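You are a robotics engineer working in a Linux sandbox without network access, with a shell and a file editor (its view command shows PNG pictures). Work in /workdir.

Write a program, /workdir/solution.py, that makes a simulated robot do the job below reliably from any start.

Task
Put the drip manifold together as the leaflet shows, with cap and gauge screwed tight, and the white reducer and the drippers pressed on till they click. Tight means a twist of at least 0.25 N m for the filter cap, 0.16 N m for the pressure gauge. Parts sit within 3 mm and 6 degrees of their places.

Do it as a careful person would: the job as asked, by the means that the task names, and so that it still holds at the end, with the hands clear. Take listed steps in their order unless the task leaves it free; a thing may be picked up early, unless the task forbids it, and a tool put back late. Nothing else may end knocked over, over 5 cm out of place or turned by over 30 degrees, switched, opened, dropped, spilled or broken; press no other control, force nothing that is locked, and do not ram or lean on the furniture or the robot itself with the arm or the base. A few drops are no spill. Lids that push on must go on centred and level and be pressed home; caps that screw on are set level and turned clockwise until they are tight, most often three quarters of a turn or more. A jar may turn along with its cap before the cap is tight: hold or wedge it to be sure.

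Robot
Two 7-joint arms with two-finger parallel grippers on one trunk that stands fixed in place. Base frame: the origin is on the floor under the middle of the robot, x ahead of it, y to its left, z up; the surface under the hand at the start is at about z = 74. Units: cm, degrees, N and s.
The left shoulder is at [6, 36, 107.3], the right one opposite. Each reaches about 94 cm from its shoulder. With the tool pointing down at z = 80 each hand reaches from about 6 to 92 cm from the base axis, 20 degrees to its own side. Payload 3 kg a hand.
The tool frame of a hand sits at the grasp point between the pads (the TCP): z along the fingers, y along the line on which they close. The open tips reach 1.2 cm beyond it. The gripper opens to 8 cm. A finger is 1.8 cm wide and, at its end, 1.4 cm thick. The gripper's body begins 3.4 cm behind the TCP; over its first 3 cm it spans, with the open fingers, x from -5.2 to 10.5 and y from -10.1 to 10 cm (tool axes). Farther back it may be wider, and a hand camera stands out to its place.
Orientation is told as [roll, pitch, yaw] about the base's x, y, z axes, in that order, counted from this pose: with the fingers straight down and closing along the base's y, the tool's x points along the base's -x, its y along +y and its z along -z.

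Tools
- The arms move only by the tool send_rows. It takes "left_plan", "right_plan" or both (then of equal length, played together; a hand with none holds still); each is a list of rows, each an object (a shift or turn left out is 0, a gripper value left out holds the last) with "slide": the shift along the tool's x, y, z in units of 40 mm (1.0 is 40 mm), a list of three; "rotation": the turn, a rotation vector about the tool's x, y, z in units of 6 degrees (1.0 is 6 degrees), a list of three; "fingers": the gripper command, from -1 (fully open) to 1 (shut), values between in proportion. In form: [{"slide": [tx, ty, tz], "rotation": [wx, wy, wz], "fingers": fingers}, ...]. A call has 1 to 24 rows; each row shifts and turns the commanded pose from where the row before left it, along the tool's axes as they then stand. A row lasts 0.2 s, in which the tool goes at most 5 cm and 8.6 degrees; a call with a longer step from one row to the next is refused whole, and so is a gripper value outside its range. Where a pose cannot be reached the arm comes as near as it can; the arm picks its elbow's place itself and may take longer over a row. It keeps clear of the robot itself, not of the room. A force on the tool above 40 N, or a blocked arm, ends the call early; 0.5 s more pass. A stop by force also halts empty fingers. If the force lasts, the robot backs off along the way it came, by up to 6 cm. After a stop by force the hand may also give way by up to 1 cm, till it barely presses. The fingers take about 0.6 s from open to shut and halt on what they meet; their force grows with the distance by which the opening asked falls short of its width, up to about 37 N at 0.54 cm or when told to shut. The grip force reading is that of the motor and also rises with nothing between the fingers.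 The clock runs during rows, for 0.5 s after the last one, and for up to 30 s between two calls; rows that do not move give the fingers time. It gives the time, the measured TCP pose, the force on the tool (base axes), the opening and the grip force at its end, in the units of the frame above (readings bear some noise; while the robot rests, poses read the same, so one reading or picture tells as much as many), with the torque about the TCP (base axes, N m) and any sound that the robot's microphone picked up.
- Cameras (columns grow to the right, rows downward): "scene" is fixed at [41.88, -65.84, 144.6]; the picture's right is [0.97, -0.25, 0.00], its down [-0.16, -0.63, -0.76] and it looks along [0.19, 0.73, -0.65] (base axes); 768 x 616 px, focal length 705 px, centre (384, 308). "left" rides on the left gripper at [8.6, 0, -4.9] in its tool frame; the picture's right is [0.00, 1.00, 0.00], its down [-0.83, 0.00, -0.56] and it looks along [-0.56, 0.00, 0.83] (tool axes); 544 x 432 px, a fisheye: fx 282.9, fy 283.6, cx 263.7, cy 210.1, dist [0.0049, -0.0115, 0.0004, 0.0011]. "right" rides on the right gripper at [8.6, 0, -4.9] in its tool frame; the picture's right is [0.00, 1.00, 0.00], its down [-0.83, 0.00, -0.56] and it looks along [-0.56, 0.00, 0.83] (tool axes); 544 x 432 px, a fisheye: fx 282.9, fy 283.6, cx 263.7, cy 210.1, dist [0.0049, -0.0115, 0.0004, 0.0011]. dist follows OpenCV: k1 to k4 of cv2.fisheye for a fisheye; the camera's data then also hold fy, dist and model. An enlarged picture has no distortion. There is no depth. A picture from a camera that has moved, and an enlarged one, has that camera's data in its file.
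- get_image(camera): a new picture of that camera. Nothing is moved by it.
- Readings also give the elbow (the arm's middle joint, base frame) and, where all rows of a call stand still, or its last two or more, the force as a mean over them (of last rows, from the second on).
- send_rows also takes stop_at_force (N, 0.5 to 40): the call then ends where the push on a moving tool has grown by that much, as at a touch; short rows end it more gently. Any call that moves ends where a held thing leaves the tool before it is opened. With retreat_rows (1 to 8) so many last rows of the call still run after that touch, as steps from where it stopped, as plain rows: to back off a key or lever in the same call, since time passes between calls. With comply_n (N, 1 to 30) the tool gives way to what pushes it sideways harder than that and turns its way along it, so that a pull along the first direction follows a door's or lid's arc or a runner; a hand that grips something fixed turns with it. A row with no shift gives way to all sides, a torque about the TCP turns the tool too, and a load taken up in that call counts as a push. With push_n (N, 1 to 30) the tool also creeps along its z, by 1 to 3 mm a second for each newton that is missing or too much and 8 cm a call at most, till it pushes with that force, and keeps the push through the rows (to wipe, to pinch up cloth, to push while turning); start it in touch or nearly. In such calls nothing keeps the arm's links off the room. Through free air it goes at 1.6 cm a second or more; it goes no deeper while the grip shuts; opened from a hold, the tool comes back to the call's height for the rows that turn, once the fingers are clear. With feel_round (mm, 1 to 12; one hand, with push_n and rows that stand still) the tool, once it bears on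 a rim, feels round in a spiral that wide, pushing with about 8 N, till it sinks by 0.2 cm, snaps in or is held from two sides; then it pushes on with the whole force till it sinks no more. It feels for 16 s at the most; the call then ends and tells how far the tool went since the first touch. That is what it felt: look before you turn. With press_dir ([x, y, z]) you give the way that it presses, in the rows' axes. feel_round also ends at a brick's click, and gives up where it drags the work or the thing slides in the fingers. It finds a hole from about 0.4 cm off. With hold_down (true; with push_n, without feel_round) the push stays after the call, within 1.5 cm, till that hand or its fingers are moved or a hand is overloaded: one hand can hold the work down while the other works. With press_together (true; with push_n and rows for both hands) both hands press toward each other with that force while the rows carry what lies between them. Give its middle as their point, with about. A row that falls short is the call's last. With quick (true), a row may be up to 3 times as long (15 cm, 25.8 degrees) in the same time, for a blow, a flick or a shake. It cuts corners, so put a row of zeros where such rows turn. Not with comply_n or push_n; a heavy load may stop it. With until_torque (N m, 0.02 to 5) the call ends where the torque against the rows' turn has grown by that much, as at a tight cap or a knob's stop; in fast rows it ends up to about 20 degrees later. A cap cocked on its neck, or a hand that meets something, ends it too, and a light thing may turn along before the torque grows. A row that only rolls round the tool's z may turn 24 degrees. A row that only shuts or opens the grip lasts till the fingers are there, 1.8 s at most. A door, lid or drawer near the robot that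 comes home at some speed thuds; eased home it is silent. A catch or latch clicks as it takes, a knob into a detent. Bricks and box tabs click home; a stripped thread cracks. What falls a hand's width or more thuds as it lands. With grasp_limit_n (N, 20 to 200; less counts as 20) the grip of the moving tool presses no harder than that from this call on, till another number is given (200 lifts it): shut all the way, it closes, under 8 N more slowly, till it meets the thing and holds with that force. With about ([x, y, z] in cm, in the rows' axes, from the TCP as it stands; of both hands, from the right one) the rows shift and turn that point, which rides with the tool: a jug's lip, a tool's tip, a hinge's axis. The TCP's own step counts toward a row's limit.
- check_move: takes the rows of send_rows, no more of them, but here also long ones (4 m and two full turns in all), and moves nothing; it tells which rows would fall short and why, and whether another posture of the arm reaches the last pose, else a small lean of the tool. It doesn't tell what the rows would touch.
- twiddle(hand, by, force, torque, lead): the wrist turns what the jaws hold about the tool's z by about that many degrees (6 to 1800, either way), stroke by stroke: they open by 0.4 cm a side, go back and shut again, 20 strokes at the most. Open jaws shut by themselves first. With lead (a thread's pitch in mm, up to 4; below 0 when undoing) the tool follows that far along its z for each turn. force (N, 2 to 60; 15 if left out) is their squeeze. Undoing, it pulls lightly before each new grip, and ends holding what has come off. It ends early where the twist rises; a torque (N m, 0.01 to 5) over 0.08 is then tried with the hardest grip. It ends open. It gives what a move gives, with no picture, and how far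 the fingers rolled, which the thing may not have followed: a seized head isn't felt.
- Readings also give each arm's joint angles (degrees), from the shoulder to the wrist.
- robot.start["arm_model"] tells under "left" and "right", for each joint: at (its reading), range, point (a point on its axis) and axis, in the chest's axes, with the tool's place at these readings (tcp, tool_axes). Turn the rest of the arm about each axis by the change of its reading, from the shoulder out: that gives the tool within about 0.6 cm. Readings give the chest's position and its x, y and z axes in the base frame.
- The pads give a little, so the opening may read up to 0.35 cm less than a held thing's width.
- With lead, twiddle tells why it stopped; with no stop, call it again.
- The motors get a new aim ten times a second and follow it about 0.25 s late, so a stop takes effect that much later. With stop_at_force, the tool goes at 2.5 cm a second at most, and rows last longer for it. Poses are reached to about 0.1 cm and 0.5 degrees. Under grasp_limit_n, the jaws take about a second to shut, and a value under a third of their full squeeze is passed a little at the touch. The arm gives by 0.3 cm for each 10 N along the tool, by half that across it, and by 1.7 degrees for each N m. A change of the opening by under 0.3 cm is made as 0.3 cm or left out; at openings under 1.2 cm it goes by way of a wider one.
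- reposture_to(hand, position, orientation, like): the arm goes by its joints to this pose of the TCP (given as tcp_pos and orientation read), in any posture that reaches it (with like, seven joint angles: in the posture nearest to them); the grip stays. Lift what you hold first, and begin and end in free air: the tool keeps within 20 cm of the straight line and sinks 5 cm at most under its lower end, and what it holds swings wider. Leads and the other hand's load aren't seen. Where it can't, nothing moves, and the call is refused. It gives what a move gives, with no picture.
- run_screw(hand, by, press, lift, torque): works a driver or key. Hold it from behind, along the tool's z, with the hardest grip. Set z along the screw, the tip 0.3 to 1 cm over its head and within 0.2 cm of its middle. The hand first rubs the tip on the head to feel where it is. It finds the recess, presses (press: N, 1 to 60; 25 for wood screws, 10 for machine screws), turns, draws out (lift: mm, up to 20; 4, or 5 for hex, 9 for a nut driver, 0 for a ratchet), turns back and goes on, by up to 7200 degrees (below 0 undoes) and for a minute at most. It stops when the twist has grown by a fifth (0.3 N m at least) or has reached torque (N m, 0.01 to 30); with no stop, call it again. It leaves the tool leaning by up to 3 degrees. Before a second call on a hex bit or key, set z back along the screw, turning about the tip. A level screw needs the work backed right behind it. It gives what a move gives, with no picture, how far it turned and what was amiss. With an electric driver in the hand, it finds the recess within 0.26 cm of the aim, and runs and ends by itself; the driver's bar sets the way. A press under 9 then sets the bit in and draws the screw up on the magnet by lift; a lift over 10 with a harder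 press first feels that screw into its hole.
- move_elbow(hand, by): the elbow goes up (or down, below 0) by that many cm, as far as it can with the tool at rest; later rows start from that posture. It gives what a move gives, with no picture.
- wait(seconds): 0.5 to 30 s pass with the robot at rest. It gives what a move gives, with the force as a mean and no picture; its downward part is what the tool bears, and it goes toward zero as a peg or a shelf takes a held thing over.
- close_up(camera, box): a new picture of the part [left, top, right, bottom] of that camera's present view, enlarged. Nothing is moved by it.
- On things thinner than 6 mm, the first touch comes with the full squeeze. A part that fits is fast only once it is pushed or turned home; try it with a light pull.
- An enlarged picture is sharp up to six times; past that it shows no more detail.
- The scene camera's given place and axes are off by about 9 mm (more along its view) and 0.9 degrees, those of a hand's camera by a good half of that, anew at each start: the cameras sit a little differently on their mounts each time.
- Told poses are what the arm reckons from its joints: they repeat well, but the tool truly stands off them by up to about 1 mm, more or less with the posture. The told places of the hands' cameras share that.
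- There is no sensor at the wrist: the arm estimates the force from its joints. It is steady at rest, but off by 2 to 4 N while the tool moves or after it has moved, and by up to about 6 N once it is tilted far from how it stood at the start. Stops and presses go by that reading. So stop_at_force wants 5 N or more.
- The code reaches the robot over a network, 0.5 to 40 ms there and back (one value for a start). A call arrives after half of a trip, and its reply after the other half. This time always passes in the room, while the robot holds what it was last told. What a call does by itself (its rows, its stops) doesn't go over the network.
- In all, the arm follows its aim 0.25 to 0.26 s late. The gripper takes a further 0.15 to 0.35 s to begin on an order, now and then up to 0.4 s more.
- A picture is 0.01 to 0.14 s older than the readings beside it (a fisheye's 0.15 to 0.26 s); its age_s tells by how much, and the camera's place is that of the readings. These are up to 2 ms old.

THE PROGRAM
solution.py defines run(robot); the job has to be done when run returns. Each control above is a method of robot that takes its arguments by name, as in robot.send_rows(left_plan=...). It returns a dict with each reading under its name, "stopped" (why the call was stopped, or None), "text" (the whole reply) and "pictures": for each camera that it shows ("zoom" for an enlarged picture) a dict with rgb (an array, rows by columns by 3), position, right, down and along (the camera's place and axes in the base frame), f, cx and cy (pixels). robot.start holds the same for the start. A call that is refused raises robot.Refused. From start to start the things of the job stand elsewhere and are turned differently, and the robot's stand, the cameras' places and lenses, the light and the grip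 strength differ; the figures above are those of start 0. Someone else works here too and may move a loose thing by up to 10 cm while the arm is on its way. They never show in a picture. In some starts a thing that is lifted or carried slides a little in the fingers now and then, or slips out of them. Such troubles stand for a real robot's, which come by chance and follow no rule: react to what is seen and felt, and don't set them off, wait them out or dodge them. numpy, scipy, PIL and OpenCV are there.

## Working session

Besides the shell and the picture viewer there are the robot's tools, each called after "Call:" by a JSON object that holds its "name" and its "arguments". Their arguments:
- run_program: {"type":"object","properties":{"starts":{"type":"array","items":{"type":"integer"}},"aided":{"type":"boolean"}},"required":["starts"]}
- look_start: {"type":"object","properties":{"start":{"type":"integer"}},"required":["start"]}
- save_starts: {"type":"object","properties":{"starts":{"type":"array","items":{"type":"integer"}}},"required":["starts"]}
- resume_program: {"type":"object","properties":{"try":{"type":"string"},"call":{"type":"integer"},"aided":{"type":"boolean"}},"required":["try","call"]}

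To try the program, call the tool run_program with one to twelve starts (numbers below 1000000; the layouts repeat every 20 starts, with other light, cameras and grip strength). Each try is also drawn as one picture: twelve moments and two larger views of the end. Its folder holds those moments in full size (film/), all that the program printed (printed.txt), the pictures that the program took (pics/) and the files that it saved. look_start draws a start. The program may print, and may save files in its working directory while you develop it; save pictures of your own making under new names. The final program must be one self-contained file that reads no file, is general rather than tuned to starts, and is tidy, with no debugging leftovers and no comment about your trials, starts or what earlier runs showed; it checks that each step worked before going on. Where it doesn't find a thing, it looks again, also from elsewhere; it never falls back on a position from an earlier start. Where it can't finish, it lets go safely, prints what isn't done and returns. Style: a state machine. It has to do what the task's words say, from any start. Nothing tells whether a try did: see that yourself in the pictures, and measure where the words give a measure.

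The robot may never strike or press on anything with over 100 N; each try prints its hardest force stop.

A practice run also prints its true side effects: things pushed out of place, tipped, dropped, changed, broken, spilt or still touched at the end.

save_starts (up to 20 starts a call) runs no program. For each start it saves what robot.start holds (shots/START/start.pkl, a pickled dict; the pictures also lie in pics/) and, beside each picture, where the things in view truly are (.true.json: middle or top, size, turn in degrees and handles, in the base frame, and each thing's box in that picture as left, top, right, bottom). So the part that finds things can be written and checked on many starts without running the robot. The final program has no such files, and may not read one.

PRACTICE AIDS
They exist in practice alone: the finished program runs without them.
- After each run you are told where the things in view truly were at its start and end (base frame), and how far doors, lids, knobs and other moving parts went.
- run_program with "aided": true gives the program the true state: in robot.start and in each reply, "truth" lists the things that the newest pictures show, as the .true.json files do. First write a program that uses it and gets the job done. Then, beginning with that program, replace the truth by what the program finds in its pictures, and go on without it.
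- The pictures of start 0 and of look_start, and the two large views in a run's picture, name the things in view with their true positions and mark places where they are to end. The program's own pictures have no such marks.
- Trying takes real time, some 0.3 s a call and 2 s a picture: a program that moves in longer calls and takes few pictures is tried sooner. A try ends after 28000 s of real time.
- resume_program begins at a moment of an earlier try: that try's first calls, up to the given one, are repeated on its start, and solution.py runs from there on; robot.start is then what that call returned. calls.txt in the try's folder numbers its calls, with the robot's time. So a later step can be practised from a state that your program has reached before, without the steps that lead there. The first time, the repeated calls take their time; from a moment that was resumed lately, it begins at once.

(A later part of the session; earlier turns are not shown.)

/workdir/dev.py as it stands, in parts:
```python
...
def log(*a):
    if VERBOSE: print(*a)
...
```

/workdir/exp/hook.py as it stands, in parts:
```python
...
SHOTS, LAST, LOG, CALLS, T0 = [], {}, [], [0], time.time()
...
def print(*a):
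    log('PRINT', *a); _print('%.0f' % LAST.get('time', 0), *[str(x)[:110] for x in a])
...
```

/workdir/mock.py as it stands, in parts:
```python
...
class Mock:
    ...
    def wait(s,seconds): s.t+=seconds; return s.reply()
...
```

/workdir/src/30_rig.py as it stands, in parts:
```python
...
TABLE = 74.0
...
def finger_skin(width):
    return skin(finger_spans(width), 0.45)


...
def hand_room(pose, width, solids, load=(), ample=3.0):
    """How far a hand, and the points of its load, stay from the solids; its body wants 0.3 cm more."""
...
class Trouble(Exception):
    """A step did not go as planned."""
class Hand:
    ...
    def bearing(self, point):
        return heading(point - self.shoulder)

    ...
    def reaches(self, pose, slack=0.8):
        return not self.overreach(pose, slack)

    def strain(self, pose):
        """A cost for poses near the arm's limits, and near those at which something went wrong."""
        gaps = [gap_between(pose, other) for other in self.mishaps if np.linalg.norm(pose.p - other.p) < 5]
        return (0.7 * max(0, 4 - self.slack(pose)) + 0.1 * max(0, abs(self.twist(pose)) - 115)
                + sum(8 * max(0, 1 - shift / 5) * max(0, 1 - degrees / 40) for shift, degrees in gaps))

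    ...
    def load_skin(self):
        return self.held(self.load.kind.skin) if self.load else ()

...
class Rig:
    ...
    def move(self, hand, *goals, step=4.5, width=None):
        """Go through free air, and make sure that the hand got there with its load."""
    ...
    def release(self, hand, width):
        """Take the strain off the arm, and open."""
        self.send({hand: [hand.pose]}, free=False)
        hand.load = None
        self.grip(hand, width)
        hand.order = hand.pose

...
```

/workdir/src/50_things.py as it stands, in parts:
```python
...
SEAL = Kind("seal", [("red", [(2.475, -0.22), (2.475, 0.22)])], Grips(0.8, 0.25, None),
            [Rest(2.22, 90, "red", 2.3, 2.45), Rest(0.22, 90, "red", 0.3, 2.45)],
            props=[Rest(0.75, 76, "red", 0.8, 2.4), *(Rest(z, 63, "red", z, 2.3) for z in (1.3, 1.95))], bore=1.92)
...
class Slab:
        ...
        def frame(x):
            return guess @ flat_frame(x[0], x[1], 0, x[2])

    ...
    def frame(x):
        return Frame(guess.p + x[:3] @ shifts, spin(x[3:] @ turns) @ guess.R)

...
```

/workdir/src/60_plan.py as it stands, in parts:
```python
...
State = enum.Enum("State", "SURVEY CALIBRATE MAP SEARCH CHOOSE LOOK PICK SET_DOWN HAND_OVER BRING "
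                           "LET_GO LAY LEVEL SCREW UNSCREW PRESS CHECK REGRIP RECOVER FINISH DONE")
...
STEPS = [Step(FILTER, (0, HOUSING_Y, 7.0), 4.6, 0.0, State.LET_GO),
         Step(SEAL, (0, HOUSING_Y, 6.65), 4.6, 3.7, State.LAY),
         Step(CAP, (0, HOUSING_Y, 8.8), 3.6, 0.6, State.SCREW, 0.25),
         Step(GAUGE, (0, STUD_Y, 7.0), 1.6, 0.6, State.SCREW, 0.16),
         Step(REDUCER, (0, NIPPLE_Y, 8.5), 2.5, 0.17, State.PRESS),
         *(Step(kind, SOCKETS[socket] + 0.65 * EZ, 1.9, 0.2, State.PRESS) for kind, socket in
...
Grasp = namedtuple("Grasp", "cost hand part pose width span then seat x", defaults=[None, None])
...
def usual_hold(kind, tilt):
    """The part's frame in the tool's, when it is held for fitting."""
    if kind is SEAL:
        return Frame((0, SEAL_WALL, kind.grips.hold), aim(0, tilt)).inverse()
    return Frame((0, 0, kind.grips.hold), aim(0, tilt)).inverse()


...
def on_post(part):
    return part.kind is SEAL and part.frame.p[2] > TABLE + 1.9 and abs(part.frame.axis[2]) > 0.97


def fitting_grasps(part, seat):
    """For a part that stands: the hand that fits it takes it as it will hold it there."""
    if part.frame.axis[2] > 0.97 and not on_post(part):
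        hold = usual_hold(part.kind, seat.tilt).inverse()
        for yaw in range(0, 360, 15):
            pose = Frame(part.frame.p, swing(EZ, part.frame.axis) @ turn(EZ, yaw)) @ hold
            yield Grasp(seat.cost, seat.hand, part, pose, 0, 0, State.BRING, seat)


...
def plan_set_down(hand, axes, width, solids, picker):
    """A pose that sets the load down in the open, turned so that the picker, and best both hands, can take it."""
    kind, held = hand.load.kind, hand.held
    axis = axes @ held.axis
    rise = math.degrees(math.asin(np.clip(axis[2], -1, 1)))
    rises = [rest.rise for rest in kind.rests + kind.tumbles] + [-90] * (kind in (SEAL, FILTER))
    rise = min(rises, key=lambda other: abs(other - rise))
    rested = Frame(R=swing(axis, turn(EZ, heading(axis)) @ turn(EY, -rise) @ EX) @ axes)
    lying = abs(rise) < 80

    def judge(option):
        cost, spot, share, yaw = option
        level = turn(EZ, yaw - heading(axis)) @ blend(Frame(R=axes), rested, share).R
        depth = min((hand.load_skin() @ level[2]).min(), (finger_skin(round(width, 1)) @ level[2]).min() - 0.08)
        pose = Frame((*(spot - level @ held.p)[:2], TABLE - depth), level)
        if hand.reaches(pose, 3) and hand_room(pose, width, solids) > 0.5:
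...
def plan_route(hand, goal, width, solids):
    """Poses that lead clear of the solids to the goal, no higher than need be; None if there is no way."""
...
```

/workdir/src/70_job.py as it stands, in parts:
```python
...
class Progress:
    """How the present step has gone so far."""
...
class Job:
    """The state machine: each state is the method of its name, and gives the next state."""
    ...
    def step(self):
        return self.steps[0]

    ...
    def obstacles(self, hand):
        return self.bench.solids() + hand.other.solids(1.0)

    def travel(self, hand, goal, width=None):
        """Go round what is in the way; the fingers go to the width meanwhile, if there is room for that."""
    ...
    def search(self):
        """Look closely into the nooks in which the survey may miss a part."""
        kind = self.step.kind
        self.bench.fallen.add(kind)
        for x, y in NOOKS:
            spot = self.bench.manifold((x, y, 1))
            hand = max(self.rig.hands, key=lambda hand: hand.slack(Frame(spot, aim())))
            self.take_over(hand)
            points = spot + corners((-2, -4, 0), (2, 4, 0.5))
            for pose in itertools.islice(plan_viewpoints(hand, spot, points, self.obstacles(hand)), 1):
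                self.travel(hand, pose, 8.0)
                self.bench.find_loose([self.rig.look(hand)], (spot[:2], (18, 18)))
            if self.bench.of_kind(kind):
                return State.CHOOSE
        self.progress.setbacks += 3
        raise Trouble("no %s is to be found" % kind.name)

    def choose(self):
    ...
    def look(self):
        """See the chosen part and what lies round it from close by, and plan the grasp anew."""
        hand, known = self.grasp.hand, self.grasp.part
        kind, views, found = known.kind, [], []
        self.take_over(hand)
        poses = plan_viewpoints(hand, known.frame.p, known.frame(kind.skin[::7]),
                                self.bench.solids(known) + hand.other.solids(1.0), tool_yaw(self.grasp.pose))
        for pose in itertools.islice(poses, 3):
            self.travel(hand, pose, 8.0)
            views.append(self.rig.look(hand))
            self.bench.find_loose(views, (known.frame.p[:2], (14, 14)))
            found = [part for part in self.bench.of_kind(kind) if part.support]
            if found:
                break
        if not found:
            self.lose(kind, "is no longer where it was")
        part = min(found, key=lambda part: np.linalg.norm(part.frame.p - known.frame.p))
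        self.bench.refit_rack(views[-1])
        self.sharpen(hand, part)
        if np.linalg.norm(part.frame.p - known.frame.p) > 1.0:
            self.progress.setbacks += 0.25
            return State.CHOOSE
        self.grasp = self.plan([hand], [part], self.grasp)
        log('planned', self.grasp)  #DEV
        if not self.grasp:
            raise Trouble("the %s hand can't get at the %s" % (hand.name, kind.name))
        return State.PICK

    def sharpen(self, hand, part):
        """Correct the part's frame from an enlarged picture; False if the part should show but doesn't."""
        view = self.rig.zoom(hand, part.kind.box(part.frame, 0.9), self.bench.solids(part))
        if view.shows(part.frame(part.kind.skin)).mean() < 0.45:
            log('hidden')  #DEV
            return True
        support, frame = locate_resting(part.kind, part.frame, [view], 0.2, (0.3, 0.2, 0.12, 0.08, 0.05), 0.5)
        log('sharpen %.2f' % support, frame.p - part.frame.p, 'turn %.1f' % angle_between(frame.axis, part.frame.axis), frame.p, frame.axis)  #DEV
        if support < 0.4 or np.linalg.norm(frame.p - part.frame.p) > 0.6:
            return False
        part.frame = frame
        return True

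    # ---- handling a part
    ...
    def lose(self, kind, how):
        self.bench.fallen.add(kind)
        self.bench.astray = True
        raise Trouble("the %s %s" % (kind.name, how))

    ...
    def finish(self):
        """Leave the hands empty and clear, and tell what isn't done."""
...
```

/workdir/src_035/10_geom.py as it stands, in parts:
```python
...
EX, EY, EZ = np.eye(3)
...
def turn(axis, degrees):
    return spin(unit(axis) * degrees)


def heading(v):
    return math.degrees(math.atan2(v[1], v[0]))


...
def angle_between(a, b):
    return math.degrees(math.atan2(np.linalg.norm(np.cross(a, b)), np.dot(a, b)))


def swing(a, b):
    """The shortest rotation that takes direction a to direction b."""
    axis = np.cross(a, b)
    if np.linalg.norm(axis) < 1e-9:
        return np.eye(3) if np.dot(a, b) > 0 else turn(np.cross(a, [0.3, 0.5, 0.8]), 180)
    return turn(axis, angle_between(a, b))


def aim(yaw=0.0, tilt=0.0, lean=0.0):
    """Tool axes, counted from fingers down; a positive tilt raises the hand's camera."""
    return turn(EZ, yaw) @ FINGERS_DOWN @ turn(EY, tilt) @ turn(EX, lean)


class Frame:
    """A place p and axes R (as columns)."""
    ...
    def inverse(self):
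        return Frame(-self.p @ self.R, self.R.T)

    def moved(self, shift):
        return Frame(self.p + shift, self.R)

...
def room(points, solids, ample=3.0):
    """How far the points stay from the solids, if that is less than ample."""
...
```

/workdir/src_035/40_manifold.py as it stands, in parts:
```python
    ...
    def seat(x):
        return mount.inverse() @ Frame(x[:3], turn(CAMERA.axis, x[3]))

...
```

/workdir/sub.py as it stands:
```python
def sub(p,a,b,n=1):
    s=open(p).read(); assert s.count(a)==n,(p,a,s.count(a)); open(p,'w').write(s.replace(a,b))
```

```bash
cd /workdir; cat exp/hook.py; echo -----; cat exp/q5.py; echo -----; cat exp/q6.py; echo ----; cat lg.sh; ls runs | tail -20; cat runs/037_start405/printed.txt | tail -40
```

```text
import pickle, time, sys, traceback
np.set_printoptions(precision=2, suppress=True, linewidth=250)
SHOTS, LAST, LOG, CALLS, T0 = [], {}, [], [0], time.time()
_view = Rig.view
def _saving(self, hand, picture, screens=()):
    v = _view(self, hand, picture, screens)
    f = sys._getframe(1); names = []
    while f and len(names) < 5: names.append(f.f_code.co_name); f = f.f_back
    ok, png = cv2.imencode('.png', picture['rgb'])
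    loads = {h.name: (h.load.kind.name, h.held.p.copy(), h.held.R.copy()) for h in self.hands if h.load}
    SHOTS.append(dict({k: x for k, x in picture.items() if k != 'rgb'}, png=png, cam=hand.name if hand else 'scene', who=names, mount=(hand.mount.p, hand.mount.R) if hand else None,
                      gain=hand.gain if hand else np.ones(3), poses={h.name: (h.pose.p, h.pose.R, h.width) for h in self.hands}, loads=loads,
                      manifold=(hand.manifold.p, hand.manifold.R) if hand and hand.manifold else None,
                      screens=[(s.frame.p, s.frame.R, s.half) for s in v.screens], time=LAST.get('time')))
    LOG.append('   [pic %d %s %s]' % (len(SHOTS) - 1, SHOTS[-1]['cam'], '<'.join(names[:3])))
    return v
Rig.view = _saving
_read = Rig.read
def _reading(self, reply):
    LAST.clear(); LAST.update(reply)
    if reply.get('heard'): LOG.append('   HEARD %s at %.1f' % (reply['heard'], reply['time']))
    return _read(self, reply)
Rig.read = _reading
def _text(a):
    if isinstance(a, Hand):
        R = a.pose.R
        return '%s %s y%.0f t%.0f F%s M%s w%.2f' % (a.name[0].upper(), a.pose.p, heading(-(swing(a.pose.axis, -EZ) @ R)[:, 0]), math.degrees(math.asin(R[2, 0])), a.force.round(1), a.moment, a.width) + (' J%s' % a.joints.round().astype(int) if VERBOSE_JOINTS else '')
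    if isinstance(a, Grasp):
        R = a.pose.R
        return '%s %s %s c%.1f %s y%.0f t%.0f l%.0f w%.2f span%.2f %s' % (a.part.kind.name, a.then.name, a.hand.name, a.cost, a.pose.p, heading(-(swing(a.pose.axis, -EZ) @ R)[:, 0]), math.degrees(math.asin(R[2, 0])), math.degrees(math.asin(R[2, 1])), a.width, a.span,
            'seat %s t%.0f c%.1f n%d' % (a.seat.hand.name, a.seat.tilt, a.seat.cost, len(a.seat.yaws)) if a.seat else '')
    return str(a)
VERBOSE_JOINTS = True
def log(*a): LOG.append('%6.1f ' % LAST.get('time', 0) + ' '.join(map(_text, a)))
_print = print
def print(*a):
    log('PRINT', *a); _print('%.0f' % LAST.get('time', 0), *[str(x)[:110] for x in a])
def dump():
    pickle.dump(SHOTS, open('shots.pkl', 'wb')); open('log.txt', 'w').write('\n'.join(LOG) + '\n')
_run = run
def run(robot):
    try: _run(robot)
    except Exception: LOG.append(traceback.format_exc()); raise
    finally: _print('robot %.0f s, real %.0f s, cpu %.0f s, %d pics' % (LAST.get('time', 0), time.time() - T0, time.process_time(), len(SHOTS))); dump()
-----
def drive(job,state,until=(State.DONE,),limit=5):
    while state not in until and state is not State.DONE:
        try:
            log('==',state.name,job.step.kind.name if job.steps else '')
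            state=getattr(job,state.name.lower())()
        except job.troubles as trouble:
            print("trouble in %s: %s"%(state.name,trouble)); job.progress.setbacks+=1; state=State.RECOVER
        if job.progress.setbacks>limit and state is not State.DONE: state=State.FINISH
    return state
def run(robot):
    job = Job(robot); drive(job, State.SURVEY, (State.CHOOSE,))
    rig, bench = job.rig, job.bench
    rng = np.random.default_rng(int(abs(bench.manifold.p[1] * 1000)))
    hand = rig.right; job.take_over(hand)
    def score(p): return room(p.frame.p, bench.solids(p), 14) - max(0, 12 - hand.slack(Frame(p.frame.p, aim()))) - max(0, p.frame.p[1] + 5) - max(0, 50 - p.frame.p[0])
    trials = [(skew, aside, slow) for skew, aside in ((30, 0), (45, 0), (57, 0), (68, 0), (80, 0), (90, 0), (90, 1.2), (0, 1.5), (20, 1.2), (40, 0.8), (50, 0), (62, 0)) for slow in (0, 1)]
    for skew, aside, slow in trials:
      try:
        part = max((p for p in bench.loose if p.kind in (RED, GREEN, YELLOW)), key=score)
        pose = next(plan_viewpoints(hand, part.frame.p, part.frame(part.kind.skin[::7]), bench.solids(part)))
        job.travel(hand, pose, 8.0)
        bench.find_loose([rig.look(hand)], (part.frame.p[:2], (14, 14)))
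        found = [p for p in bench.of_kind(part.kind) if p.support]
        if not found: print('lost'); continue
        new = min(found, key=lambda p: np.linalg.norm(p.frame.p - part.frame.p))
        moved = np.linalg.norm(new.frame.p - part.frame.p); part = new
        job.sharpen(hand, part)
        options = [free_grasp(hand, part, bench.solids(part), (heading(part.frame.axis) + flip + s * skew, 0, 0, 0, t * aside, 0, 1.4)) for flip in (0, 180) for s in (1, -1) for t in (1, -1)]
        options = [g for g in options if g.cost < IMPOSSIBLE]
        if not options: print('none', skew, aside); continue
        g = min(options, key=lambda g: abs(wrap(tool_yaw(g.pose) - tool_yaw(hand.pose))) / 50 + hand.strain(g.pose) + rng.uniform(0, 2))
        job.travel(hand, g.pose.moved(2.9 * EZ), g.width)
        rig.feel(hand, g.pose, force=7, step=0.5)
        t0 = LAST['time']
        if slow:
            ws = np.arange(hand.width - 0.3, 1.6, -0.3)[:24]
            rows = [row_for(Frame((0, 0, 0.004 * (-1) ** i)), w) for i, w in enumerate(ws)]
            rig.read(robot.send_rows(right_plan=rows, grasp_limit_n=20))
        t1 = LAST['time']; w1 = hand.width
        rig.shut(hand); w2 = hand.width
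        rig.move(hand, g.pose.moved(1.5 * EZ), step=1.2); w3 = hand.width
        print('TRIAL (prev moved %.1f) skew %d aside %.1f slow %d (%.1fs) w %.2f %.2f %.2f' % (moved, skew, aside, slow, t1 - t0, w1, w2, w3))
        rig.move(hand, g.pose, step=0.8); rig.grip(hand, min(8, max(w3, 2) + 1.5))
        rig.move(hand, g.pose.moved(4 * EZ), step=1.5)
      except job.troubles as t:
        print('trouble', t); job.withdraw()
    job.withdraw()
-----
def run(robot):
    job = Job(robot)
    todo = {FILTER, CAP, GAUGE}
    forced = {(FILTER, State.REGRIP), (GAUGE, State.UNSCREW), (CAP, State.REGRIP), (REDUCER, State.REGRIP)}
    rng = np.random.default_rng(int(robot.start['pictures']['scene']['rgb'].sum()) % 100000)
    travel = job.travel
    def dropping(hand, goal, width=None):
        if hand.load and hand.load.kind in todo and sys._getframe(1).f_code.co_name == 'bring':
            todo.discard(hand.load.kind)
            goals = plan_route(hand, goal, hand.width, job.obstacles(hand))
            poses = hand.through(goals, 2.5)
            n = max(1, int(len(poses) * rng.uniform(0.15, 1.0)))
            job.rig.send({hand: poses[:n] + [poses[n - 1]] * 2})
            name = hand.load.kind.name
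            print('TEST drop', name, 'at', hand.pose.p, 'rel', job.bench.manifold.local(hand.pose.p))
            job.rig.grip(hand, hand.width + 0.8); job.rig.wait(0.7); job.rig.shut(hand)
            raise Trouble('the %s slipped' % name)
        travel(hand, goal, width)
    job.travel = dropping
    state = State.SURVEY
    while state is not State.DONE:
        try:
            if state is State.CHECK and job.steps:
                for kind, to in list(forced):
                    if kind is job.step.kind:
                        forced.discard((kind, to)); print('TEST force', to.name, kind.name)
                        if to is State.REGRIP: job.rig.move(job.hand, job.hand.pose.moved(max(4.0, kind.ends[1] + 2) * EZ), step=1.8)
                        state = to
            log('==', state.name, job.step.kind.name if job.steps else '')
            state = getattr(job, state.name.lower())()
        except job.troubles as trouble:
            print("trouble in %s: %s" % (state.name, trouble)); job.progress.setbacks += 1; state = State.RECOVER
        if state is not State.DONE and (job.progress.setbacks > SETBACKS_PER_STEP or len(job.steps) <= 6): state = State.FINISH
----
#!/bin/bash
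# lg.sh run [width]: compact log
sed 's/ J\[[^]]*\]//' /workdir/runs/$1/log.txt | grep -v '\[pic' | cut -c1-${2:-175}
033_start304
033_start308
033_start309
033_start312
034_start313
034_start314
034_start318
034_start319
035_start340
035_start341
035_start342
035_start343
036_start400
036_start401
036_start402
036_start403
037_start405
037_start407
037_start410
037_start415
the cap resists with 0.32 N m
trouble in LOOK: the gauge is no longer where it was
trouble in PICK: the fingers missed the gauge
trouble in LOOK: the gauge is no longer where it was
trouble in PICK: the gauge slipped out of the fingers
trouble in RECOVER: the gauge slipped out of the fingers
trouble in SEARCH: no gauge is to be found
trouble in SEARCH: no gauge is to be found
Not fitted: gauge, reducer, red dripper, red dripper, green dripper, green dripper, yellow dripper, yellow dripper
```

```bash
cd /workdir; cat mock.py
```

```text
"""Kinematic mock: runs the state machine with perception stubbed by the truth. usage: mock.py [-v] [-d p] starts"""
import dev, time, sys, random, traceback
from dev import *
G=dev.__dict__
class Refused(Exception): pass
class Mock:
    Refused=Refused
    def __init__(s,start,drop=0.0,seed=0):
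        s.b,s.H=bench_for(start); s.st=pickle.load(open(f'/workdir/shots/{start}/start.pkl','rb')); s.start=s.st
        s.parts=[Part(p.kind,p.frame) for p in s.b.loose]; s.b.loose=s.parts
        s.t=0; s.mz=0; s.calls=0; s.pics=0; s.drop=drop; s.rnd=random.Random(seed+start); s.notes=Counter(); s.turned={}; s.done={}
        s.h={}
        for n,sd in (('left',1),('right',-1)):
            h=Hand(n,sd); h.pose=Frame(s.st[n+'_tcp_pos'],Rotation.from_euler('xyz',s.st[n+'_orientation'],degrees=True).as_matrix()@FINGERS_DOWN); s.h[n]=h
        s.h['left'].other,s.h['right'].other=s.h['right'],s.h['left']; s.state=''
    def reply(s,stopped=None,heard=None):
        r=dict(stopped=stopped,heard=heard,time=s.t); s.calls+=1
        for n,h in s.h.items():
            r[n+'_tcp_pos']=h.pose.p.tolist(); r[n+'_orientation']=Rotation.from_matrix(h.pose.R@FINGERS_DOWN.T).as_euler('xyz',degrees=True).tolist()
            r[n+'_grip_width']=h.width; r[n+'_force']=[0,0,0]; r[n+'_moment']=[0,0,s.mz]; r[n+'_joint angles']=[0,10,0,100,0,50,0]
        return r
    def note(s,x):
        s.notes[s.state+':'+x]+=1; log('   MOCK',x)
    def step_of(s,p):
        for st in STEPS:
            if st.kind is p.kind and np.linalg.norm((p.frame.p-s.b.manifold(st.place))[:2])<0.5 and p.frame.axis[2]>0.9 and p.frame.p[2]-s.b.manifold(st.place)[2]<st.entry+0.3: return st
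    def fingers(s,h,w):
        if w<0.1:
            if h.load: return
            best=None
            for p in s.parts:
                q=h.pose.local(p.frame(p.kind.skin)); m=(abs(q[:,0])<0.95)&(q[:,2]<1.2)&(q[:,2]>-2)&(abs(q[:,1])<h.width/2+0.2)
                if m.any() and (best is None or np.ptp(q[m,1])>best[0]): best=(np.ptp(q[m,1]),p,np.ptp(q[m,1]))
            if best:
                _,p,sp=best; h.load=p; h.held=h.pose.inverse()@p.frame; h.width=max(sp,0.63) if p.kind is not SEAL else 2.3 if sp>3 else 0.63
                if p.kind is SEAL and sp>3: h.held.p[2]=1.08
            else: h.width=0
        else:
            p=h.load; h.width=w; h.load=None
            if p and h.other.load is not p:
                st=s.step_of(p)
                if st:
                    if st.then in (State.LAY,State.LET_GO): p.frame=Frame(s.b.manifold(st.place)); s.done[p]=st
                else: s.settle(p)
    def settle(s,p):
        ax=p.frame.axis; rise=math.degrees(math.asin(np.clip(ax[2],-1,1)))
        rests=[r for r in p.kind.rests+p.kind.tumbles if not (p.kind is SEAL and r.height>1)]
        r=min(rests,key=lambda r:abs(r.rise-rise)); fall=p.frame.p[2]-TABLE-r.height
        if fall>0.6 or abs(r.rise-rise)>12: s.note('%s released %.1f up, %d deg off'%(p.kind.name,fall,abs(r.rise-rise)))
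        p.frame=Frame((*p.frame.p[:2],TABLE+r.height),turn(EZ,heading(ax))@turn(EY,90-r.rise))
    def fall(s,h):
        p=h.load; h.load=None; h.width=0; s.note('DROP '+p.kind.name)
        r=s.rnd.choice([r for r in p.kind.rests+p.kind.tumbles if not (p.kind is SEAL and r.height>1)])
        for _ in range(999):
            p.frame=Frame((*(p.frame.p[:2]*0+h.pose.p[:2]+[s.rnd.gauss(0,8),s.rnd.gauss(0,8)]),TABLE+r.height),turn(EZ,s.rnd.uniform(0,360))@turn(EY,90-r.rise))
            if room(p.frame(p.kind.skin),s.b.solids(p))>0.02: break
    def send_rows(s,left_plan=None,right_plan=None,stop_at_force=None,until_torque=None,grasp_limit_n=None):
        plans={n:p for n,p in (('left',left_plan),('right',right_plan)) if p}; N=len(next(iter(plans.values()))); assert 1<=N<=24
        heard=None; s.t+=0.5; s.mz=0
        for i in range(N):
            s.t+=0.2
            for n,pl in plans.items():
                h=s.h[n]; row=pl[i]; d=np.array(row['slide'])*4; w=np.array(row['rotation'])*6
                roll=np.allclose(d,0,atol=1e-3) and np.allclose(w[:2],0,atol=1e-2)
                if np.linalg.norm(d)>5 or np.linalg.norm(w)>(24 if roll else 8.6): raise Refused('row too long %s %s'%(d,w))
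                old=h.pose; h.pose=old@Frame(d,spin(w)); moving=np.linalg.norm(d)+np.linalg.norm(w)>1e-3
                if h.slack(h.pose)<-0.1: s.note('out of reach')
                if abs(h.twist(h.pose))>158: s.note('twist')
                p=h.load
                if p and h.other.load is not p and moving:
                    was=p.frame; new=h.pose@h.held; p.frame=new; st=s.step_of(p)
                    if st:
                        home=s.b.manifold(st.place); z=new.p[2]-home[2]
                        if st.then is State.SCREW:
                            T=s.turned.get(p,0)
                            if T or z<st.touch:
                                T=s.turned[p]=T+wrap(tool_yaw(old)-tool_yaw(h.pose)); p.frame=Frame(home+EZ*st.touch*max(0,1-T/1080))
                                if T>1080:
                                    s.done[p]=st; s.mz=0.45
                                    if until_torque: return s.reply('the torque grew')
                        if st.then is State.PRESS and z<-0.7 and p not in s.done: heard='snap'; s.done[p]=st
                        if p in s.done: p.frame=Frame(home)
                        if stop_at_force and z<st.touch and st.then is not State.LAY and h.pose.p[2]<old.p[2]:
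                            h.pose=h.pose.moved((st.touch-z)*EZ); p.frame=h.pose@h.held; return s.reply('force')
                    elif s.drop and h.pose.p[2]>80 and s.rnd.random()<s.drop: s.fall(h); return s.reply('the held thing left','thud')
                if 'fingers' in row and (i==0 and not moving or i==min(3,N-1)):
                    s.fingers(h,(1-row['fingers'])*4); s.t+=1.2*(N==1)
                if moving:
                    mine=h.load; sol=s.b.fixed()+[x for q in s.parts if q is not mine and not (q.kind is SEAL and s.state in('PICK','SET_DOWN','CHECK')) for x in q.solids()]
                    g=hand_room(h.pose,h.width,sol,ample=0.3)
                    if g<-0.05: s.note('hand hits'); log('      gap %.2f'%g,h,[q.kind.name for q in s.parts if q is not mine and hand_room(h.pose,h.width,q.solids())<0])
                    if mine and not s.step_of(mine) and room(mine.frame(mine.kind.skin),sol,0.3)<-0.1: s.note('load hits')
                    if np.linalg.norm(h.pose.p-h.other.pose.p)<45 and hand_room(h.pose,h.width,h.other.solids(),ample=0.3)<0: s.note('hands hit')
        return s.reply(None,heard)
    def wait(s,seconds): s.t+=seconds; return s.reply()
    def get_image(s,camera): s.pics+=1; return dict(pictures={camera:s.st['pictures'][camera]})
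    def close_up(s,camera,box):
        assert box[2]-box[0]>3 and box[3]-box[1]>3,box
        s.pics+=1; return dict(pictures={'zoom':s.st['pictures'][camera]})
def text(a):
    if isinstance(a,Hand): return '%s %s y%.0f w%.2f'%(a.name[0],a.pose.p.round(1),tool_yaw(a.pose),a.width)
    if isinstance(a,Grasp): return '%s %s %s c%.1f %s y%.0f w%.1f span%.1f %s'%(a.part.kind.name,a.then.name,a.hand.name,a.cost,a.pose.p.round(1),tool_yaw(a.pose),a.width,a.span,'seat %s t%.0f c%.1f n%d'%(a.seat.hand.name,a.seat.tilt,a.seat.cost,len(a.seat.yaws)) if a.seat else '')
    return str(a)
def play(start,verbose,drop,seed=0):
    M=Mock(start,drop,seed); line=[]
    def mylog(*a):
        if a[0]=='==': M.state=a[1]
        if a[0]=='planned' and a[1]: g=a[1]; line.append('%s:%s%s%.0f%s'%(g.part.kind.name[:3],g.then.name[0],g.hand.name[0],g.cost,'/t%dn%d'%(round(g.seat.tilt),len(g.seat.yaws)) if g.seat and (abs(g.seat.tilt)>1 or len(g.seat.yaws)>1) else ''))
        if verbose: print('%.0f'%M.t,*map(text,a))
    G['log']=globals()['log']=mylog
    def pr(*a): line.append('<'+' '.join(map(str,a))+'>'); mylog('PRINT',*a)
    G['print']=pr
    def near(kind,p): return min((q for q in M.parts if kind is None or q.kind is kind),key=lambda q:np.linalg.norm(q.frame.p-p))
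    G['find_parts']=lambda kind,fallen,views,fixed,area:[Part(kind,p.frame,0.9) for p in M.parts if p.kind is kind and p not in M.done and not any(h.load is p for h in M.h.values()) and (abs(p.frame.p[:2]-area[0])<area[1]).all() and any(v.shows(p.frame(kind.skin)).mean()>0.5 for v in views)]
    G['locate_resting']=lambda kind,guess,*a:(0.9,near(kind,guess.p).frame)
    G['locate']=lambda shape,guess,*a:(0.9,near(None,guess.p).frame)
    G['find_in_hand']=lambda holder,view:(0.9,M.h[holder.name].held)
    G['find_on_seat']=lambda kind,home,views:(0.9,near(kind,home.p).frame)
    G['match_sockets']=lambda *a:(0.9,M.b.manifold)
    G['socket_marks']=lambda *a:[0]*6
    G['pad_marks']=lambda *a:[]
    G['solve_mount']=lambda *a:(CAMERA,M.b.manifold,0.01)
    G['colour_gain']=lambda v:np.ones(3)
    Bench.find_slabs=lambda self,views:self.slabs.update(M.b.slabs)
    Bench.refit_rack=lambda self,view:None
    t=time.time()
    try: Job(M).run()
    except Exception: line.append(traceback.format_exc())
    print(start,'done',len(M.done),'robot %.0f calls %d pics %d cpu %.0f'%(M.t,M.calls,M.pics,time.time()-t),' '.join(line),dict(M.notes),flush=True)
if __name__=='__main__':
    a=sys.argv[1:]; v='-v' in a; a=[x for x in a if x!='-v']; d=0; seed=0
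    if '-d' in a: i=a.index('-d'); d=float(a[i+1]); del a[i:i+2]
    if '-s' in a: i=a.index('-s'); seed=int(a[i+1]); del a[i:i+2]
    for s in a: play(int(s),v,d,seed)
```

```bash
cd /workdir; cp -r src src_037b; cat > ed5.py <<'EOF'
from sub import sub
P='/workdir/src/60_plan.py'; J='/workdir/src/70_job.py'
sub(P,'''    """For a part that stands: the hand that fits it takes it as it will hold it there."""
    if part.frame.axis[2] > 0.97 and not on_post(part):
        hold = usual_hold(part.kind, seat.tilt).inverse()
        for yaw in range(0, 360, 15):
            pose = Frame(part.frame.p, swing(EZ, part.frame.axis) @ turn(EZ, yaw)) @ hold
            yield Grasp(seat.cost, seat.hand, part, pose, 0, 0, State.BRING, seat)
''','''    """For a part that stands or leans: the hand that fits it takes it as it will hold it there."""
    axis, hold = part.frame.axis, usual_hold(part.kind, seat.tilt).inverse()
    if axis[2] < (0.97 if part.kind is SEAL else 0.5) or on_post(part):
        return
    for yaw in range(0, 360, 15) if axis[2] > 0.97 else heading(axis) + np.array([0, 180]):
        pose = Frame(part.frame.p, swing(EZ, axis) @ turn(EZ, yaw)) @ hold
        yield Grasp(seat.cost + angle_between(axis, EZ) / 20, seat.hand, part, pose, 0, 0, State.BRING, seat)
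''')
sub(P,'''    rise = min(rises, key=lambda other: abs(other - rise))
''','''    rise = min(rises, key=lambda other: max(55, abs(other - rise)))
''')
sub(P,'''    """A pose that sets the load down in the open, turned so that the picker, and best both hands, can take it."""
''','''    """A pose that sets the load down in the open, turned so that the picker, and best both hands, can take it.

    Of the rests that it is near to, it gets the most usual one.
    """
''')
sub(J,'''        self.progress.setbacks += 3
        raise Trouble("no %s is to be found" % kind.name)
''','''        self.progress.setbacks += 3
        self.lose(kind, "is not to be found")
''')
sub(J,'''            if found:
                break
        if not found:
''','''            if found:
                break
            self.bench.fallen.add(kind)
        if not found:
''')
sub(J,'''        if support < 0.4 or np.linalg.norm(frame.p - part.frame.p) > 0.6:
            return False
        part.frame = frame
        return True
''','''        if support < 0.25 or np.linalg.norm(frame.p - part.frame.p) > 0.6:
            return False
        part.frame = frame if support > 0.4 else part.frame
        return True
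''')
EOF
python3 ed5.py
cat > exp/q7.py <<'EOF'
def drive(job,state,until=(State.DONE,),limit=12):
    while state not in until and state is not State.DONE:
        try:
            log('==',state.name,job.step.kind.name if job.steps else '')
            state=getattr(job,state.name.lower())()
        except job.troubles as trouble:
            print("trouble in %s: %s"%(state.name,trouble)); job.progress.setbacks+=1; state=State.RECOVER
        if job.progress.setbacks>limit and state is not State.DONE: state=State.FINISH
    return state
def run(robot):
    job = Job(robot); drive(job, State.SURVEY, (State.CHOOSE,))
    rig, bench = job.rig, job.bench
    rng = np.random.default_rng(int(robot.start['pictures']['scene']['rgb'].sum()) % 100000)
    job.steps = [STEPS[3]] + STEPS[:3] + STEPS[4:]
    job.early_grasp = lambda part: None
    state = drive(job, State.CHOOSE, (State.SCREW,))
    for trial in range(9):
        if state is not State.SCREW or LAST['time'] > 1000: break
        hand = job.hand; part = hand.load
        print('TEST seated, setbacks %.2f' % job.progress.setbacks)
        rig.move(hand, hand.pose.moved(4 * EZ), step=1)
        solids = job.obstacles(hand)
        for _ in range(3000):
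            spot = np.array([rng.uniform(42, 80), rng.uniform(-20, 45), TABLE + 1])
            lean = rng.uniform(30, 45) if trial % 3 != 2 else rng.uniform(-25, 50)
            up = 0.15 if trial % 3 != 2 else rng.uniform(1, 5)
            axes = aim(rng.uniform(0, 360), lean)
            depth = min((hand.load_skin() @ axes[2]).min(), (finger_skin(6.0) @ axes[2]).min() - 0.08)
            pose = Frame((*spot[:2], TABLE - depth + up), axes)
            if room(spot, solids, 10) > 4 and hand.reaches(pose, 4) and hand.strain(pose) < 1 and hand_room(pose, 6.0, solids) > 0.6 and plan_route(hand, pose.moved(1.5 * EZ), hand.width, solids):
                break
        try:
            job.travel(hand, pose.moved(1.5 * EZ)); rig.move(hand, pose, step=0.6)
        except Trouble as t:
            print('TEST trouble', t)
        at = hand.pose @ hand.held
        print('TEST drop at', at.p, at.axis, 'up %.1f' % up)
        rig.release(hand, 6.0); rig.wait(1)
        rig.move(hand, hand.pose.moved(5 * EZ), step=1.5)
        for _ in range(999):
            fake = np.r_[at.p[:2] + rng.uniform(-5, 5, 2), TABLE + 1.6]
            if room(fake, bench.solids(), 10) > 4 and np.linalg.norm(fake - at.p) > 2.5 and hand.reaches(Frame(fake, aim(hand.bearing(fake))), 3): break
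        part.frame = Frame(fake); bench.loose.append(part); bench.fallen.clear(); job.progress = Progress()
        state = drive(job, State.CHOOSE, (State.SCREW,))
    state = drive(job, state, (State.CHOOSE,))
    job.finish()
EOF
export OMP_NUM_THREADS=1; python3 build.py exp/q7.py; (python3 mock.py 0 1 2 3 4 5 6 7 8 9 > m_a.txt 2>&1 &) ; timeout 550 python3 mock.py 10 11 12 13 14 15 16 17 18 19 > m_b.txt 2>&1; cut -c1-330 m_a.txt m_b.txt
```

```text
2133 lines
0 done 11 robot 902 calls 407 pics 93 cpu 66 fil:Bl1 sea:Sl0 sea:Bl0 cap:Bl2/t0n29 <the cap resists with 0.45 N m> gau:Bl4/t0n10 <the gauge resists with 0.45 N m> red:Sl1 red:Hr0 red:Hr1 red:Hl1 gre:Sr4 gre:Hl3 gre:Sr5 gre:Hr2 yel:Hr6 yel:Sr7 yel:Hr1 <The manifold is put together.> {'CHECK:hand hits': 1}
1 done 11 robot 890 calls 403 pics 93 cpu 39 red:Sl4 fil:Bl1 sea:Sl0 sea:Bl0 cap:Bl2/t0n29 <the cap resists with 0.45 N m> gau:Bl4/t0n11 <the gauge resists with 0.45 N m> red:Hr8/t-8n1 red:Hr1 red:Hl1 gre:Sr2 gre:Hl1 gre:Sr4 gre:Hr2 yel:Sr0 yel:Hl1 yel:Hr9/t-8n1 <The manifold is put together.> {'CHECK:hand hits': 1}
2 done 11 robot 913 calls 413 pics 96 cpu 47 fil:Bl1 sea:Sl0 sea:Bl0 cap:Bl2/t0n29 <the cap resists with 0.45 N m> gau:Bl4/t0n11 <the gauge resists with 0.45 N m> red:Hr0 red:Hl9/t-8n1 red:Sr6 red:Hl2 gre:Sl2 gre:Hl1 gre:Sr5 gre:Hl1 yel:Sr0 yel:Hl1 yel:Sr0 yel:Hl1 <The manifold is put together.> {'CHECK:hand hits': 1}
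3 done 11 robot 935 calls 424 pics 96 cpu 33 fil:Bl1 sea:Sl0 sea:Bl0 cap:Bl2/t0n29 <the cap resists with 0.45 N m> gau:Bl6/t0n10 <the gauge resists with 0.45 N m> red:Hl8/t-8n1 red:Hl4 red:Sr4 red:Hl2 gre:Sr0 gre:Hl1 gre:Sr3 gre:Hl2 yel:Sr0 yel:Hl1 yel:Sr5 yel:Hl1 <The manifold is put together.> {'CHECK:hand hits': 1, 'PICK:hand
4 done 11 robot 860 calls 388 pics 90 cpu 30 fil:Bl4/t-8n1 sea:Sl0 sea:Bl0 cap:Bl2/t0n29 <the cap resists with 0.45 N m> gau:Bl4/t0n11 <the gauge resists with 0.45 N m> red:Sl1 red:Hr0 red:Hr3 red:Sl4 red:Hl1 gre:Hl1 gre:Hr9/t-8n1 yel:Hr5/t-8n1 yel:Sr2 yel:Hl1 <The manifold is put together.> {'CHECK:hand hits': 1}
5 done 11 robot 982 calls 451 pics 90 cpu 114 gre:Sr16 fil:Bl3 sea:Sl0 sea:Bl1 cap:Bl3/t0n28 <the cap resists with 0.45 N m> gau:Br10/t-16n6 <the gauge resists with 0.45 N m> red:Sl5 red:Hr0 red:Hl6/t-8n1 red:Hl1 gre:Hl3 gre:Hl2 yel:Sr0 yel:Hl5/t-8n1 yel:Hr13/t-24n1 <The manifold is put together.> {'PICK:hand hits': 18, 'SET_DOW
6 done 11 robot 789 calls 360 pics 84 cpu 13 fil:Bl1 sea:Sl0 sea:Bl0 cap:Bl2/t0n29 <the cap resists with 0.45 N m> gau:Bl4/t0n11 <the gauge resists with 0.45 N m> red:Hr5/t-8n1 red:Hr3 red:Hl1 gre:Hl1 gre:Sl2 gre:Hl1 yel:Hr5/t-8n1 yel:Hl6/t-8n1 <The manifold is put together.> {'CHECK:hand hits': 1}
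7 done 11 robot 935 calls 413 pics 93 cpu 58 red:Sr5 fil:Bl1 sea:Sl0 sea:Bl0 cap:Bl7/t-16n28 <the cap resists with 0.45 N m> gau:Bl4/t0n11 <the gauge resists with 0.45 N m> red:Hl1 red:Hl2 red:Hl1 gre:Hr9/t-16n1 gre:Sr3 gre:Hl1 yel:Sr2 yel:Hl1 yel:Sr6 yel:Hl1 <The manifold is put together.> {'CHECK:hand hits': 1}
10 done 11 robot 902 calls 404 pics 93 cpu 67 fil:Bl1 sea:Sl0 sea:Bl0 cap:Bl2/t0n29 <the cap resists with 0.45 N m> gau:Bl4/t0n11 <the gauge resists with 0.45 N m> red:Sl1 red:Hr0 red:Hr1 red:Sl0 red:Hr1 gre:Hr1 gre:Sr7 gre:Hl1 yel:Hr2 yel:Sr4 yel:Hr1 <The manifold is put together.> {'CHECK:hand hits': 1}
11 done 11 robot 811 calls 367 pics 84 cpu 36 yel:Sr5 fil:Bl1 sea:Sl0 sea:Bl0 cap:Bl2/t0n29 <the cap resists with 0.45 N m> gau:Br4/t0n10 <the gauge resists with 0.45 N m> red:Hl2 red:Hl2 red:Hr1 gre:Hr6/t-8n1 gre:Hr7/t-8n1 yel:Hl1 yel:Hr3 <The manifold is put together.> {'PICK:hand hits': 8, 'CHECK:hand hits': 1}
12 done 11 robot 801 calls 367 pics 84 cpu 11 fil:Bl1 sea:Sl0 sea:Bl0 cap:Bl3/t0n29 <the cap resists with 0.45 N m> gau:Bl4/t0n10 <the gauge resists with 0.45 N m> red:Hl4/t-8n1 red:Hl4 red:Sr2 red:Hl1 gre:Hl1 gre:Hr2 yel:Hl1 yel:Hr3 <The manifold is put together.> {'CHECK:hand hits': 1}
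13 done 11 robot 854 calls 390 pics 90 cpu 47 fil:Bl1 sea:Sl0 sea:Bl0 cap:Bl2/t0n29 <the cap resists with 0.45 N m> gau:Br4/t0n10 <the gauge resists with 0.45 N m> red:Hl3/t-8n1 red:Sl2 red:Hl2 red:Sr6 red:Hr1 gre:Hl1 gre:Hr2 yel:Hl1 yel:Sr5 yel:Hl1 <The manifold is put together.> {'CHECK:hand hits': 1}
14 done 11 robot 867 calls 390 pics 87 cpu 16 fil:Bl1 sea:Sl0 sea:Bl0 cap:Bl8/t-16n28 <the cap resists with 0.45 N m> gau:Bl4/t0n10 <the gauge resists with 0.45 N m> red:Sl1 red:Hr0 red:Hr2 red:Hr4 gre:Hl2 gre:Hr2 yel:Hl4 yel:Sr4 yel:Hl1 <The manifold is put together.> {'CHECK:hand hits': 1}
15 done 11 robot 1026 calls 457 pics 101 cpu 101 fil:Bl5/t-8n1 sea:Sl0 sea:Bl2 cap:Bl6/t-8n14 <the cap resists with 0.45 N m> gau:Br6/t0n11 <the gauge resists with 0.45 N m> red:Sl1 red:Hr1 red:Hl5/t-8n1 red:Sr5 red:Hl1 gre:Sr0 gre:Hl2 gre:Sr16 <trouble in SET_DOWN: there is no room to set the green dripper down> gre:Hl2 yel:Sr0
16 done 11 robot 863 calls 388 pics 90 cpu 53 gre:Sr5 fil:Bl1 sea:Sl0 sea:Bl0 cap:Bl2/t0n29 <the cap resists with 0.45 N m> gau:Bl4/t0n11 <the gauge resists with 0.45 N m> red:Sl1 red:Hr0 red:Hr1 red:Hr1 gre:Hr1 gre:Hr2 yel:Hr3 yel:Sl4 yel:Hr1 <The manifold is put together.> {'CHECK:hand hits': 1}
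17 done 11 robot 813 calls 371 pics 87 cpu 17 fil:Bl1 sea:Sl0 sea:Bl0 cap:Bl2/t0n29 <the cap resists with 0.45 N m> gau:Bl4/t0n11 <the gauge resists with 0.45 N m> red:Sl3 red:Hr0 red:Hl2 red:Sr4 red:Hr1 gre:Hr1 gre:Hl5 yel:Hr1 yel:Hr1 <The manifold is put together.> {'PICK:hand hits': 18, 'CHECK:hand hits': 1}
18 done 11 robot 869 calls 390 pics 90 cpu 33 gre:Sr4 fil:Bl1 sea:Sl0 sea:Bl0 cap:Bl2/t0n29 <the cap resists with 0.45 N m> gau:Br4/t0n11 <the gauge resists with 0.45 N m> red:Hl0 red:Hl2 red:Hr7/t-8n1 gre:Hl1 gre:Hr2 yel:Sr0 yel:Hl1 yel:Sl4 yel:Hl2 <The manifold is put together.> {'CHECK:hand hits': 1}
19 done 11 robot 933 calls 417 pics 96 cpu 58 fil:Bl1 sea:Sl0 sea:Bl0 cap:Bl2/t0n29 <the cap resists with 0.45 N m> gau:Br4/t0n11 <the gauge resists with 0.45 N m> red:Hl0 red:Hl2 red:Sl4 red:Hl1 gre:Sr0 gre:Hl1 gre:Sr7 gre:Hl1 yel:Sr0 yel:Hl1 yel:Sr0 yel:Hl1 <The manifold is put together.> {'CHECK:hand hits': 1}
```

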